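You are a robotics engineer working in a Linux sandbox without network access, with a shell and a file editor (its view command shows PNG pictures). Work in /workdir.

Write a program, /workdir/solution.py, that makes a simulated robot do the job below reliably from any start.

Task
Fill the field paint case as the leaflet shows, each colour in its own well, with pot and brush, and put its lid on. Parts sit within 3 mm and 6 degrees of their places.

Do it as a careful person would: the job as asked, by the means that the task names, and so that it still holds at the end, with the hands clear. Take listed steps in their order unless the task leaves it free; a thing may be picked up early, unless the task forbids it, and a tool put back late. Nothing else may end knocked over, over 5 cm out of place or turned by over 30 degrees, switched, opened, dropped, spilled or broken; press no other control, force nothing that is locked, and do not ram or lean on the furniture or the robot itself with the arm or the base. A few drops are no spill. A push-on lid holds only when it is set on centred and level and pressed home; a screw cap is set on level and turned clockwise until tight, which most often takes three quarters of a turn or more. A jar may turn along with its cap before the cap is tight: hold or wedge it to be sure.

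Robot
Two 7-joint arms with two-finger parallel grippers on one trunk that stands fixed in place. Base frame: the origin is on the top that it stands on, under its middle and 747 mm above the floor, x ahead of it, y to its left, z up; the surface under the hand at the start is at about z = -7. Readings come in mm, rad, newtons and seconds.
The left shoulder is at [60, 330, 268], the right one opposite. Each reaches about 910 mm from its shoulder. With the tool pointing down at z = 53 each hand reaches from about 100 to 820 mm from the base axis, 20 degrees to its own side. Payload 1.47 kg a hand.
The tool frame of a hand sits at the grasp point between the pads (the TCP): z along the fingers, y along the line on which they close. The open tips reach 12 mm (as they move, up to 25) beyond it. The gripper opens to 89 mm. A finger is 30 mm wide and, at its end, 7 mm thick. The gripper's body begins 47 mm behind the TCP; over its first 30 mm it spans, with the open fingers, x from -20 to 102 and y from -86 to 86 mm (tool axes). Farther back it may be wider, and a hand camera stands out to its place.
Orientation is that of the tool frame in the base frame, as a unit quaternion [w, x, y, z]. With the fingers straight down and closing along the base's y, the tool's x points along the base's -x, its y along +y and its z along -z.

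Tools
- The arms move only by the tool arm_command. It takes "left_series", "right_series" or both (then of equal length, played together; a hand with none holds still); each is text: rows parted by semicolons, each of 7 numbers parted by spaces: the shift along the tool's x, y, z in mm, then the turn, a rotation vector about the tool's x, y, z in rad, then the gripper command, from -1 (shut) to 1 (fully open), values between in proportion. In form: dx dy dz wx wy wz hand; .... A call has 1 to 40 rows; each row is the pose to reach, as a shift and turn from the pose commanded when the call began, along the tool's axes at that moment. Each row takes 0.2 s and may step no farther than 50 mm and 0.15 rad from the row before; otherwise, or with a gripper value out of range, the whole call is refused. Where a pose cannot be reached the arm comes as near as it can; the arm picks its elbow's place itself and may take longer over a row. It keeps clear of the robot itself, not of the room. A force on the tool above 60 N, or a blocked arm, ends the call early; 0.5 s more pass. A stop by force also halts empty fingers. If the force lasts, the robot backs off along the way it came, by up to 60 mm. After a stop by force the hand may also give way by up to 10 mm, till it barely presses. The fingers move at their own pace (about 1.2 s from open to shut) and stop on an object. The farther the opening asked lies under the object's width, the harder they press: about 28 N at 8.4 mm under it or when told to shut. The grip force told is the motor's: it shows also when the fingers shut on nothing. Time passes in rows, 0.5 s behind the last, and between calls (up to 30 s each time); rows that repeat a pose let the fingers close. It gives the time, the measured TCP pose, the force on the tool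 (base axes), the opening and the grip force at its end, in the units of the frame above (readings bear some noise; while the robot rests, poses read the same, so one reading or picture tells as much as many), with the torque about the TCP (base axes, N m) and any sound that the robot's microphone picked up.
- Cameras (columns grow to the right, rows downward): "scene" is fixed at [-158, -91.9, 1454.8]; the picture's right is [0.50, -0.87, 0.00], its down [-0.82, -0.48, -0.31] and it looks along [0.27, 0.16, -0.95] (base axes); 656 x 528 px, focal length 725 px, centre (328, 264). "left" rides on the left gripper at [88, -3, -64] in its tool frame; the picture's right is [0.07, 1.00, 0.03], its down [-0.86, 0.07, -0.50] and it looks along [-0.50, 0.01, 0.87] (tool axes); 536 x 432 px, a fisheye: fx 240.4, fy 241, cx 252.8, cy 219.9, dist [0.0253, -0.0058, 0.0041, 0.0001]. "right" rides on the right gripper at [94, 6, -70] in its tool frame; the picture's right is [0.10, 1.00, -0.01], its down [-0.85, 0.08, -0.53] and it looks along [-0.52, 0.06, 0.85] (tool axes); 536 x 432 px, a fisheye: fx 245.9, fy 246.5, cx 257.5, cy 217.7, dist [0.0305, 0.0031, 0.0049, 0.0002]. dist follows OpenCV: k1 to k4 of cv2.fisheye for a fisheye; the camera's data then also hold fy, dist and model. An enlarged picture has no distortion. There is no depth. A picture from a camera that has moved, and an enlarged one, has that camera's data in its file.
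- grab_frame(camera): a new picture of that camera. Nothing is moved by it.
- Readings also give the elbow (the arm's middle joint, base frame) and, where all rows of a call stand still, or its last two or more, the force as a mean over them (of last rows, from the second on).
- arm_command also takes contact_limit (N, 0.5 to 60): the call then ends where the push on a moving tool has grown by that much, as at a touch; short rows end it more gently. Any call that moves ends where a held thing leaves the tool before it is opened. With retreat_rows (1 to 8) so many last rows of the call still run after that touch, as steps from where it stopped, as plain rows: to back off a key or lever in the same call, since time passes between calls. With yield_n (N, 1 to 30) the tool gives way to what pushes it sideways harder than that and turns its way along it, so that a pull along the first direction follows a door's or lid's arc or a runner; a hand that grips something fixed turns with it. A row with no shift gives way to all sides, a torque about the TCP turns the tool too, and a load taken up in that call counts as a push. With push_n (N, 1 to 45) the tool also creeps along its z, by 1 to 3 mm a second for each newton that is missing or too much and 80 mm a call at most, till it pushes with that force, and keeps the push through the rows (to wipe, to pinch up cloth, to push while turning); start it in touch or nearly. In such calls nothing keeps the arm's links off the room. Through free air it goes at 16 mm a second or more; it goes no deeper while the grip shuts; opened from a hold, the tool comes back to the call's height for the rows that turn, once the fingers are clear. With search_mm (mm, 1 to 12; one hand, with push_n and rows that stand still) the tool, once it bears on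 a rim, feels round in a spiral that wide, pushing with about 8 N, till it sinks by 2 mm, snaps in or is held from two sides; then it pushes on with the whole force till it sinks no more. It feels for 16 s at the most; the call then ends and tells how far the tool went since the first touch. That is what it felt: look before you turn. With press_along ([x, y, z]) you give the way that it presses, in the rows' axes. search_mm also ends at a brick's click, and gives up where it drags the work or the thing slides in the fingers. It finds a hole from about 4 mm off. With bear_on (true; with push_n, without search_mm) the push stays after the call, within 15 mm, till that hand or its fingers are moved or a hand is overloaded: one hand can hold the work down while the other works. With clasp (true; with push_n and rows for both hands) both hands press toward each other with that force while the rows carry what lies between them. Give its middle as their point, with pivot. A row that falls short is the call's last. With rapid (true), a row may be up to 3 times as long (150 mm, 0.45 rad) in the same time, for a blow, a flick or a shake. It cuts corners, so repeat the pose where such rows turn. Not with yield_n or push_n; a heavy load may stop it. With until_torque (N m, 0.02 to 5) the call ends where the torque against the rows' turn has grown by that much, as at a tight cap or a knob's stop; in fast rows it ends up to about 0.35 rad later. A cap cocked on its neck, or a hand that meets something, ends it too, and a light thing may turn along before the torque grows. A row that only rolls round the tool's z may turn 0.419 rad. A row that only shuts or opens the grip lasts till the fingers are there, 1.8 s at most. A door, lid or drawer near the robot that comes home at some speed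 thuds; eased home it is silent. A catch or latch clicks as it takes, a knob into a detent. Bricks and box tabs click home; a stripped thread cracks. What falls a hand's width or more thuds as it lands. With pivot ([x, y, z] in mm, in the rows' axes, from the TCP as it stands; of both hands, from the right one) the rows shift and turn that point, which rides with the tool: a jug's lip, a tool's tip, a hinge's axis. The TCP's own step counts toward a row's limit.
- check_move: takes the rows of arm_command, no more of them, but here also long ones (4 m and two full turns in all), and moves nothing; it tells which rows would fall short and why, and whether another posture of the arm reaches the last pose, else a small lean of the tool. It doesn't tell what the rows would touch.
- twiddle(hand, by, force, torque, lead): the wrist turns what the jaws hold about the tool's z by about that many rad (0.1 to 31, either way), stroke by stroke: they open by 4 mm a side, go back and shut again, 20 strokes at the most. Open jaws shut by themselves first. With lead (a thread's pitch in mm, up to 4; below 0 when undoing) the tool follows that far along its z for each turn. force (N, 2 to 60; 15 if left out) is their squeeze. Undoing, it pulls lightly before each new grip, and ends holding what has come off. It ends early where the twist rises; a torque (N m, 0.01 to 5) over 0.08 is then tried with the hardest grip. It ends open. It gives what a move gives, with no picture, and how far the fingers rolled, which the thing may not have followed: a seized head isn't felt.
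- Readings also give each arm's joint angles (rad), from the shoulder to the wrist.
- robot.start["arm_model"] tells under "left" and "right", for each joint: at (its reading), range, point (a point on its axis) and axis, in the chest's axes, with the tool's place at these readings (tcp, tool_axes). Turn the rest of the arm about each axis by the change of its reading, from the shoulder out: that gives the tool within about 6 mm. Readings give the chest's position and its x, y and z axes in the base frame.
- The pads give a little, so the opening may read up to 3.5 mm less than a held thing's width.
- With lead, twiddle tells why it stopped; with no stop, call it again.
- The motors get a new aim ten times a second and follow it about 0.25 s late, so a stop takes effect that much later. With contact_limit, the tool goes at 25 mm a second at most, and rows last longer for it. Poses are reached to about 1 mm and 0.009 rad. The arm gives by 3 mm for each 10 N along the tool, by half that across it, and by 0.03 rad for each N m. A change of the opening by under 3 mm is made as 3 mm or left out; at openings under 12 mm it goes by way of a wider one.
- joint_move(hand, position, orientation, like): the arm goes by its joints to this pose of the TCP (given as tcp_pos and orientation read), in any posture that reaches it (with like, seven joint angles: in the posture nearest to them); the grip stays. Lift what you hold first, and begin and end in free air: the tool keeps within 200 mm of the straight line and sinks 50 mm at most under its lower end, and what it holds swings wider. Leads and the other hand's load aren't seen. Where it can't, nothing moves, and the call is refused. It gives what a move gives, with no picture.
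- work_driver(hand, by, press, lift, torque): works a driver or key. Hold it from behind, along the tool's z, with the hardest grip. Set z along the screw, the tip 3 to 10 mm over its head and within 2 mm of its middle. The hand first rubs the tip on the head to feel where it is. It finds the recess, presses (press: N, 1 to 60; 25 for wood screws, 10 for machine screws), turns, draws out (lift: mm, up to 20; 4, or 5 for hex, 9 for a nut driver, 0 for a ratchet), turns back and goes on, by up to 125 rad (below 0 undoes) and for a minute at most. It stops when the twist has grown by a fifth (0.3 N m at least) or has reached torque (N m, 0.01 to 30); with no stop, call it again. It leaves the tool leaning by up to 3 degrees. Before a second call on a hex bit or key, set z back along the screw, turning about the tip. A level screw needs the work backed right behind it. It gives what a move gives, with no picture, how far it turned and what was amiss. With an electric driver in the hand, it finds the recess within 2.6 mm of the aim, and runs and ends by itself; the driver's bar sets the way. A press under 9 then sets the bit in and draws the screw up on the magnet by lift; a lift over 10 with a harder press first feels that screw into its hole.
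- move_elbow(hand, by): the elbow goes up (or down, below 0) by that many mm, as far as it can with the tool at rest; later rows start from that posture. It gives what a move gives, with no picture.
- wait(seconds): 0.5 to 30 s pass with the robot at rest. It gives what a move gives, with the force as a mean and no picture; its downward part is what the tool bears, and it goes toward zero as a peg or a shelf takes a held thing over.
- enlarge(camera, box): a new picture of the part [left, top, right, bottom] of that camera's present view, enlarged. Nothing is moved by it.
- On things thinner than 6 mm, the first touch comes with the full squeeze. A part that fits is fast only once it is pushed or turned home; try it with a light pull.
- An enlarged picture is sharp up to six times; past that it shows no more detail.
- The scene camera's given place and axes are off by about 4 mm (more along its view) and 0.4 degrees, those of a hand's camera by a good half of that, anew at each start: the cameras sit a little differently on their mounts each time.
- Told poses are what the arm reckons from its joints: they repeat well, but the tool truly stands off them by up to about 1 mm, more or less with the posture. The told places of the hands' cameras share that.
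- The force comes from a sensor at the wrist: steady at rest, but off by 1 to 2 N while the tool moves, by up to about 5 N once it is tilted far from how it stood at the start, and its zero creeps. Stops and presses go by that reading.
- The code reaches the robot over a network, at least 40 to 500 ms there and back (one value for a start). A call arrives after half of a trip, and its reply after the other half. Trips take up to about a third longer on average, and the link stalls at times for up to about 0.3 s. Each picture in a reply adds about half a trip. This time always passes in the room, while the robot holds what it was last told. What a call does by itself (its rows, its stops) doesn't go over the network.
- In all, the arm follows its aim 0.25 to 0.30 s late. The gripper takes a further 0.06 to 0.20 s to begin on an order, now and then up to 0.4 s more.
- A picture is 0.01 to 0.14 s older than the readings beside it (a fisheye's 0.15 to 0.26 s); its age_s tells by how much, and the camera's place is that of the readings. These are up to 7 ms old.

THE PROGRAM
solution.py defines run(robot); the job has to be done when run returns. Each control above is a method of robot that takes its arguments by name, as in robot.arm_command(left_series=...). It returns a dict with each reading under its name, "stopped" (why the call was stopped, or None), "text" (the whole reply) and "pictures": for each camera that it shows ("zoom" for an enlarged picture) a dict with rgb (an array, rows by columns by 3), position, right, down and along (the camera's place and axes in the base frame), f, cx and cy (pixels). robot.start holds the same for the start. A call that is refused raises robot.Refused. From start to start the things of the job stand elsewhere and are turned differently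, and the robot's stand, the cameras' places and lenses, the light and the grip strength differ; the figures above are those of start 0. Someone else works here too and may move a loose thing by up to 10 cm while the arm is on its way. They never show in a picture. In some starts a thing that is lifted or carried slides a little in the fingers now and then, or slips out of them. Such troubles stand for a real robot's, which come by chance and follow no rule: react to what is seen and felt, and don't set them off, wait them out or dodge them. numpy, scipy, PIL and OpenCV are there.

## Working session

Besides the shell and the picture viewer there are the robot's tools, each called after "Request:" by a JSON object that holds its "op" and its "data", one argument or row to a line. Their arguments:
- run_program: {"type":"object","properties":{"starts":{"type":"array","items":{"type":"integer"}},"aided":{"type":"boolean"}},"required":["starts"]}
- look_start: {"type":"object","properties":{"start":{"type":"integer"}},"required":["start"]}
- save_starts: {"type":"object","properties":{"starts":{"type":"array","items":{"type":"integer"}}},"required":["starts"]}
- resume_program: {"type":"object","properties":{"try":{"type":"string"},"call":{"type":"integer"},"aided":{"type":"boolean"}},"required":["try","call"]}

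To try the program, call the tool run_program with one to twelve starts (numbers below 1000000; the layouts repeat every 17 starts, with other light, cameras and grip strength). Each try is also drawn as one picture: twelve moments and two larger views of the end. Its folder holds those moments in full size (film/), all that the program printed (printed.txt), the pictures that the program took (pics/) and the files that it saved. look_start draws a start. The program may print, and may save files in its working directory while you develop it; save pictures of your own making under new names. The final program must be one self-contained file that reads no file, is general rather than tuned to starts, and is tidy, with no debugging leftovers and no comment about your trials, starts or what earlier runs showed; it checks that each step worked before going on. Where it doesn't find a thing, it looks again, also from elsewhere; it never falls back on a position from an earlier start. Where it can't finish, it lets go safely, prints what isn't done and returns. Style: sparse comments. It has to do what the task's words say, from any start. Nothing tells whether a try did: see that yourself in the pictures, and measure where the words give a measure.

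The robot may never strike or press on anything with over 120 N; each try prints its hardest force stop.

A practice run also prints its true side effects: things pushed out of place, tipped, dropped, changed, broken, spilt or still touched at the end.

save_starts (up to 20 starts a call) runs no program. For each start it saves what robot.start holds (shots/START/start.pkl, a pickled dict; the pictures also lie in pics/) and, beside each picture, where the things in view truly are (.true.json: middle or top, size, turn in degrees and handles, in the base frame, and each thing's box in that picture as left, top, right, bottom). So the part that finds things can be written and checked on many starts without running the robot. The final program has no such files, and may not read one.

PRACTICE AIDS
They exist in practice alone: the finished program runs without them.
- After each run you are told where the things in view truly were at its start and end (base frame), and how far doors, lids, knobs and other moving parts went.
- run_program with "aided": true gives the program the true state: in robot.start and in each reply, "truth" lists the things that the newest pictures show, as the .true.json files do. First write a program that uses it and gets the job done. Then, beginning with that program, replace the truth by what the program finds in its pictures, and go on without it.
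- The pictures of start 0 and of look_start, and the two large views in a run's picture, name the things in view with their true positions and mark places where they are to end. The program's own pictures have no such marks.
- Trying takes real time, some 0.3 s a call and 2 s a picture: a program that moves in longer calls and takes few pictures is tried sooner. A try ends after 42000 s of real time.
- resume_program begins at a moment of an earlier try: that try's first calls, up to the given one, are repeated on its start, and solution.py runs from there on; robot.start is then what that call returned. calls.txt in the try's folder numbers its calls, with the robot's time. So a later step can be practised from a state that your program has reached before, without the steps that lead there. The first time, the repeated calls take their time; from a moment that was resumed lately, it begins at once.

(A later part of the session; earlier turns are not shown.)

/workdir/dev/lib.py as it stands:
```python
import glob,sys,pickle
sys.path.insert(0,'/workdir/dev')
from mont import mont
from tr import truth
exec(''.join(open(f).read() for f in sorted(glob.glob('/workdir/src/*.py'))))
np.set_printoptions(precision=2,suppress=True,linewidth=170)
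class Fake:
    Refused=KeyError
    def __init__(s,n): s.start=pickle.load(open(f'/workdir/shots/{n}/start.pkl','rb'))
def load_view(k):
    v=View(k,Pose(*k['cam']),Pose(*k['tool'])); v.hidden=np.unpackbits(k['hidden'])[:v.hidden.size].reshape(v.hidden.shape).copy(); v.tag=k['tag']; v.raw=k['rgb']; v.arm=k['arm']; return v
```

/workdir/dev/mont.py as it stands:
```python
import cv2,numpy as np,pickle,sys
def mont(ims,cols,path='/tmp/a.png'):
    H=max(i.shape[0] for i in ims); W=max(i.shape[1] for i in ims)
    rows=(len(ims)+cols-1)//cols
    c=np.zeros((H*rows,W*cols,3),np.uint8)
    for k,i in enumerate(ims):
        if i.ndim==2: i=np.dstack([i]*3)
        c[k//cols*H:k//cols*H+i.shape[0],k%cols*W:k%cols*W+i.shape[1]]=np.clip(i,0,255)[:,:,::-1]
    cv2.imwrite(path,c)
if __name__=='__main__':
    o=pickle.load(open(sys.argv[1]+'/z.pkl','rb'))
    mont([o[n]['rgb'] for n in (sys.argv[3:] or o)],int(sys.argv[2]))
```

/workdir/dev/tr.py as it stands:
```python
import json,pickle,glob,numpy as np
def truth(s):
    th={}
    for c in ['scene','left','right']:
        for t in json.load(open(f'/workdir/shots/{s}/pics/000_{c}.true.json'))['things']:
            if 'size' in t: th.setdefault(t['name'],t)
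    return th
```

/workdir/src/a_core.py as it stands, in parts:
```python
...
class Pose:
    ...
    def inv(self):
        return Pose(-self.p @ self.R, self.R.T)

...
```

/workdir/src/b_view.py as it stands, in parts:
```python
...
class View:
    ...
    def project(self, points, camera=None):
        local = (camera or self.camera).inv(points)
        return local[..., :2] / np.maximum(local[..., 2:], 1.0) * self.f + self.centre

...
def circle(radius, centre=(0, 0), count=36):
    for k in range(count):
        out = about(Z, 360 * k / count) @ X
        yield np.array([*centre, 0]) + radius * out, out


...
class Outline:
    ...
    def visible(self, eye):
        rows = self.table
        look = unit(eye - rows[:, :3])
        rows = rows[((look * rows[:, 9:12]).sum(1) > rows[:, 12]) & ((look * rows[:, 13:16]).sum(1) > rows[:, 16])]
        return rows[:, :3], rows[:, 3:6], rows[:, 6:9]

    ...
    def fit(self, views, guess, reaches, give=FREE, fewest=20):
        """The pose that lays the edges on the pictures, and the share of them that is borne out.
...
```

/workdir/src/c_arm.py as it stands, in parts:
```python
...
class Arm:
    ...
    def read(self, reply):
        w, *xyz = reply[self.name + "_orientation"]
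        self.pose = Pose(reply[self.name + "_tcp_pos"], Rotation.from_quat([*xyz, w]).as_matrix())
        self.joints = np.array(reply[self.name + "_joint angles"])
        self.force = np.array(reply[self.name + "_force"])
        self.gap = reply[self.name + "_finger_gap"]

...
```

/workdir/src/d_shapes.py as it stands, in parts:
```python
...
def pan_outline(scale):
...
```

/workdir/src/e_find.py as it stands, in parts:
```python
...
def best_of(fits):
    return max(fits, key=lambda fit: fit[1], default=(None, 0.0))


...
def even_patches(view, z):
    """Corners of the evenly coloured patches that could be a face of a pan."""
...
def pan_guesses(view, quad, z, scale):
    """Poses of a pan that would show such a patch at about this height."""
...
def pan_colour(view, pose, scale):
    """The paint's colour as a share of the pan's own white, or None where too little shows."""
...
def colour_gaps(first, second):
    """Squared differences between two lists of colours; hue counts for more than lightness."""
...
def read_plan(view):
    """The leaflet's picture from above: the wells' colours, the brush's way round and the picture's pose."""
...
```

View /tmp/a.png

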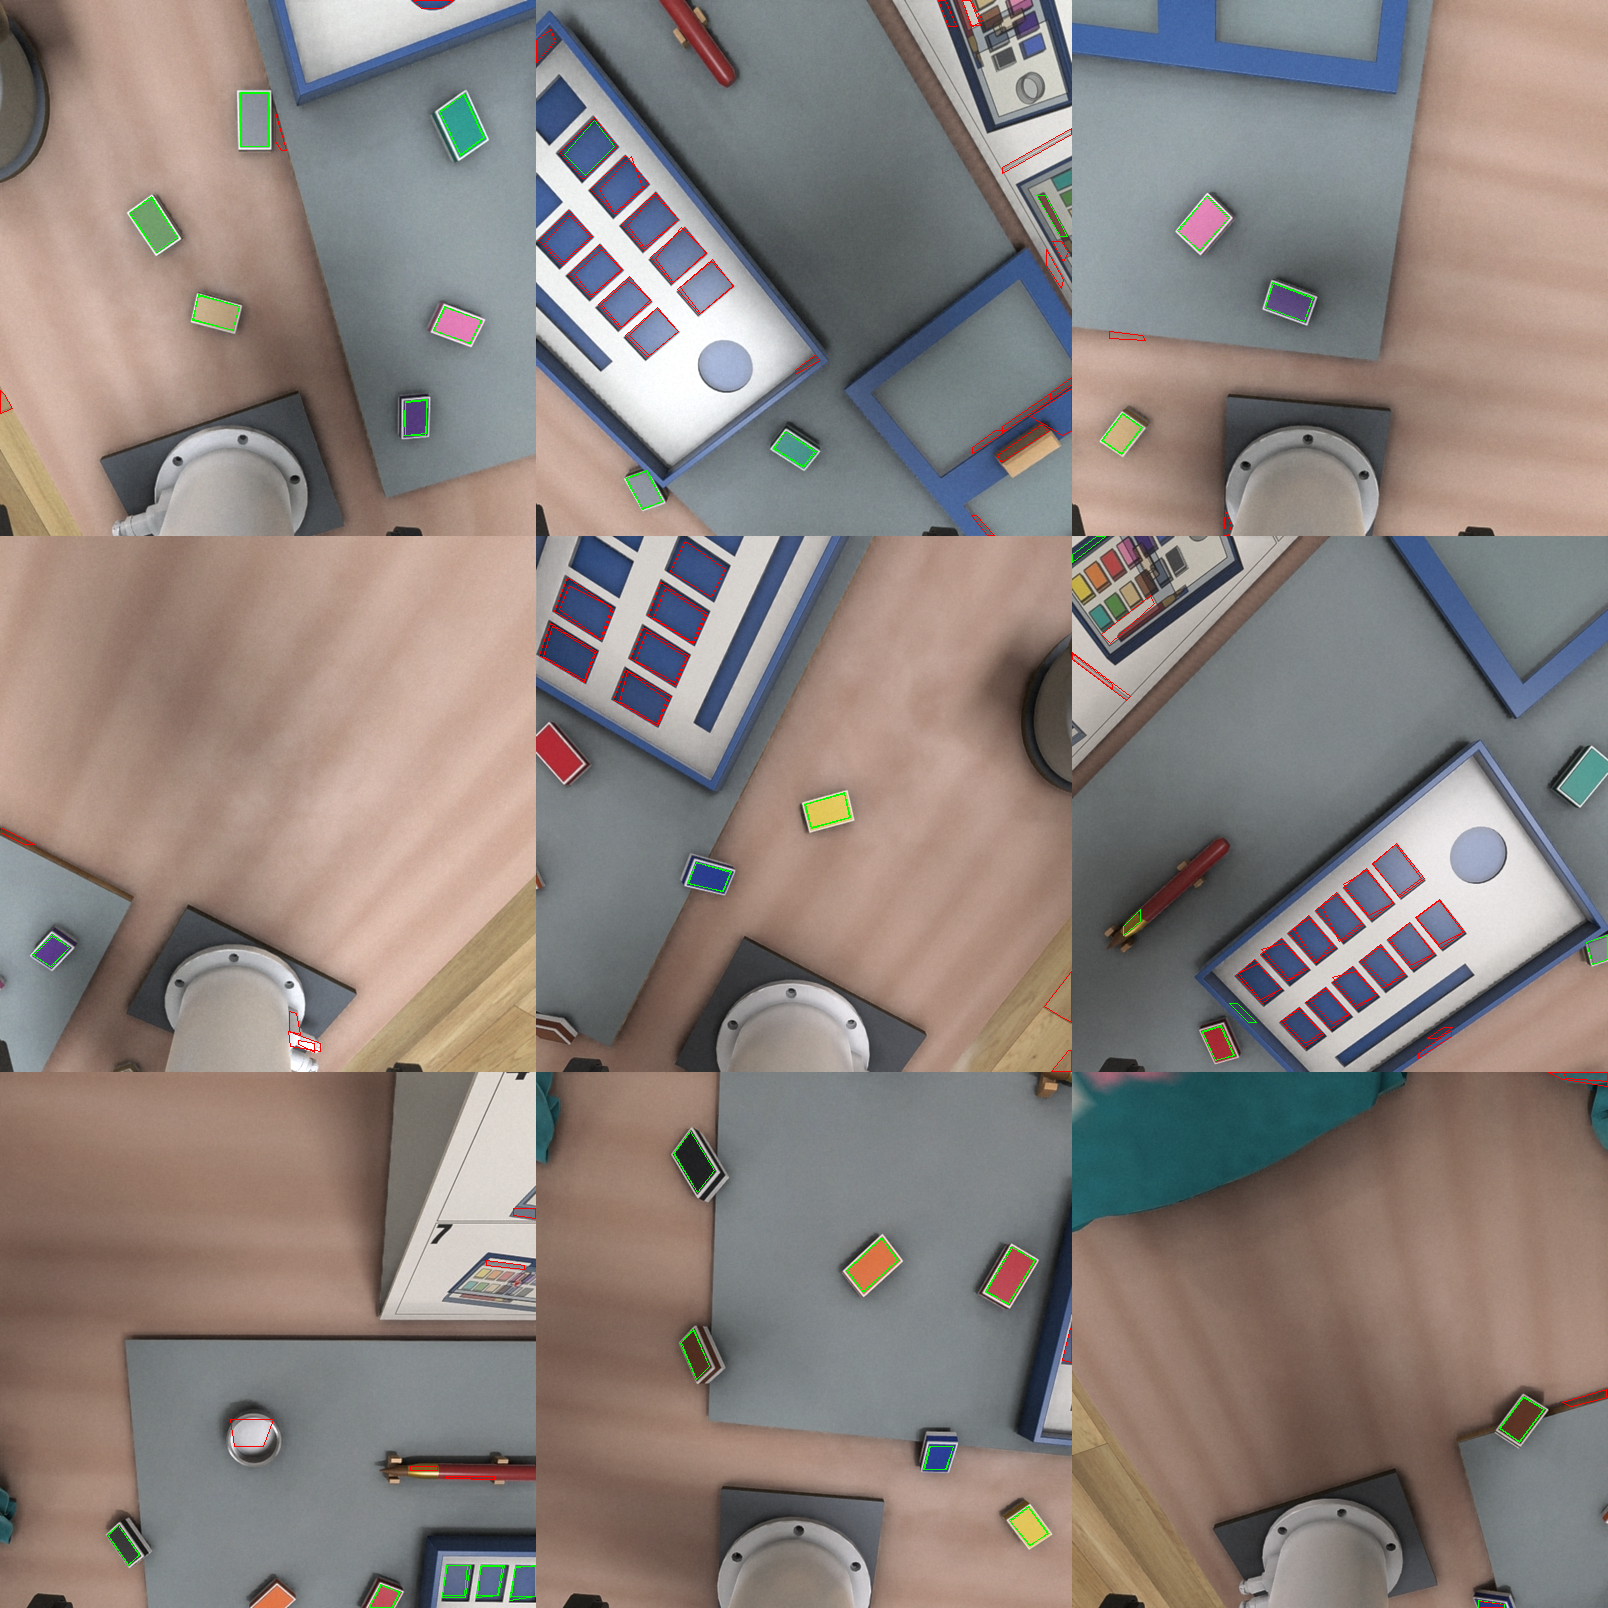

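```bash
cd /workdir; cat > /tmp/t.py <<'E'
exec(open('/workdir/dev/lib.py').read())
import time
ims=[]
NAMES='yellow orange red pink purple blue teal green beige brown grey black'.split()
for s in (0,1,11):
    o=pickle.load(open(f'runs/010_start{s}/views.pkl','rb')); sc=o['scale']; case=Pose(*o['case']); z=case.p[2]-2
    PO=pan_outline(sc); cols={}
    plan=read_plan(load_view([k for k in o['views'] if k['tag']=='leaf'][0]))
    for k in o['views']:
        if 'pan' not in k['tag']: continue
        v=load_view(k); t=o['truth'][k['tag']]; im=k['rgb'].copy()
        fits=[PO.fit([v],g,(2.5,1.2,.6,.4),(30,30,6,30,30,40)) for q in even_patches(v,z) for g in pan_guesses(v,q,z,sc)]
        p,qu=best_of(fits)
        if p is None: print(s,k['tag'],'none'); ims.append(im); continue
        oth=[f[1] for f in fits if abs(f[0].R[:,2]@p.R[:,2])<.95 or f[0].R[:,2]@p.R[:,2]<0]
        cols[k['tag'].split()[1]]=c=pan_colour(v,p,sc)
        print(s,k['tag'].split()[1],'%.2f/%.2f'%(qu,max(oth,default=0)),p.p-t['centre'],round(p.tilt),t['tilt'],c,plan[0][NAMES.index(k['tag'].split()[1])])
        for q in v.project(p(PO.visible(p.inv(v.camera.p))[0])): cv2.circle(im,(int(q[0]*16),int(q[1]*16)),8,(0,255,0),-1,shift=4)
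        if t['tilt']>5 or qu<.7: ims.append(im[130:400,130:400])
    n=list(cols); G=colour_gaps(plan[0],[cols[k] for k in n]); r,c=linear_sum_assignment(G)
    print([(NAMES[a],n[b]) for a,b in zip(r,c) if NAMES[a]!=n[b]], G[r,c].round(2))
mont(ims[:12],4)
E
python3 /tmp/t.py
```

```text
0 pink 0.91/0.86 [ 1.16  0.13 -2.09] 2 0 [0.98 0.56 0.79] [1.07 0.65 0.85]
0 purple 0.99/0.82 [ 2.48 -1.18 -4.3 ] 2 0 [0.45 0.32 0.63] [0.52 0.41 0.74]
0 teal 0.93/0.74 [ 0.83  1.76 -2.66] 2 0 [0.22 0.67 0.62] [0.33 0.7  0.71]
0 green 1.00/0.79 [ 1.22 -0.54  5.37] 180 0 None [0.44 0.66 0.4 ]
0 beige 1.00/0.74 [1.42 1.44 5.38] 180 0 None [0.96 0.84 0.67]
0 grey 1.00/1.00 [-0.54 -0.32  3.44] 1 0 [0.64 0.66 0.69] [0.66 0.69 0.76]
0 yellow 1.00/1.00 [ 0.35 -0.74  5.1 ] 173 0 None [0.99 0.88 0.38]
0 blue 1.00/0.61 [-0.44  0.37 -1.29] 34 34 [0.21 0.32 0.72] [0.41 0.51 0.92]
0 black 1.00/0.67 [ 0.23  0.79 -0.55] 25 25 [0.3  0.29 0.3 ] [0.39 0.4  0.44]
0 orange 1.00/0.97 [ 1.46 -0.79 -1.79] 10 0 [0.99 0.55 0.34] [1.   0.6  0.36]
0 red 1.00/0.88 [ 1.04 -2.77 -5.62] 180 0 None [0.89 0.38 0.39]
0 brown 1.00/0.54 [ 0.47  0.85 -2.13] 36 36 [0.5  0.3  0.23] [0.63 0.48 0.41]Traceback (most recent call last):
  File "/tmp/t.py", line 20, in <module>
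    n=list(cols); G=colour_gaps(plan[0],[cols[k] for k in n]); r,c=linear_sum_assignment(G)
                    ~~~~~~~~~~~^^^^^^^^^^^^^^^^^^^^^^^^^^^^^^
  File "<string>", line 675, in colour_gaps
  File "<string>", line 672, in spread
ValueError: setting an array element with a sequence. The requested array has an inhomogeneous shape after 1 dimensions. The detected shape was (12,) + inhomogeneous part.
```

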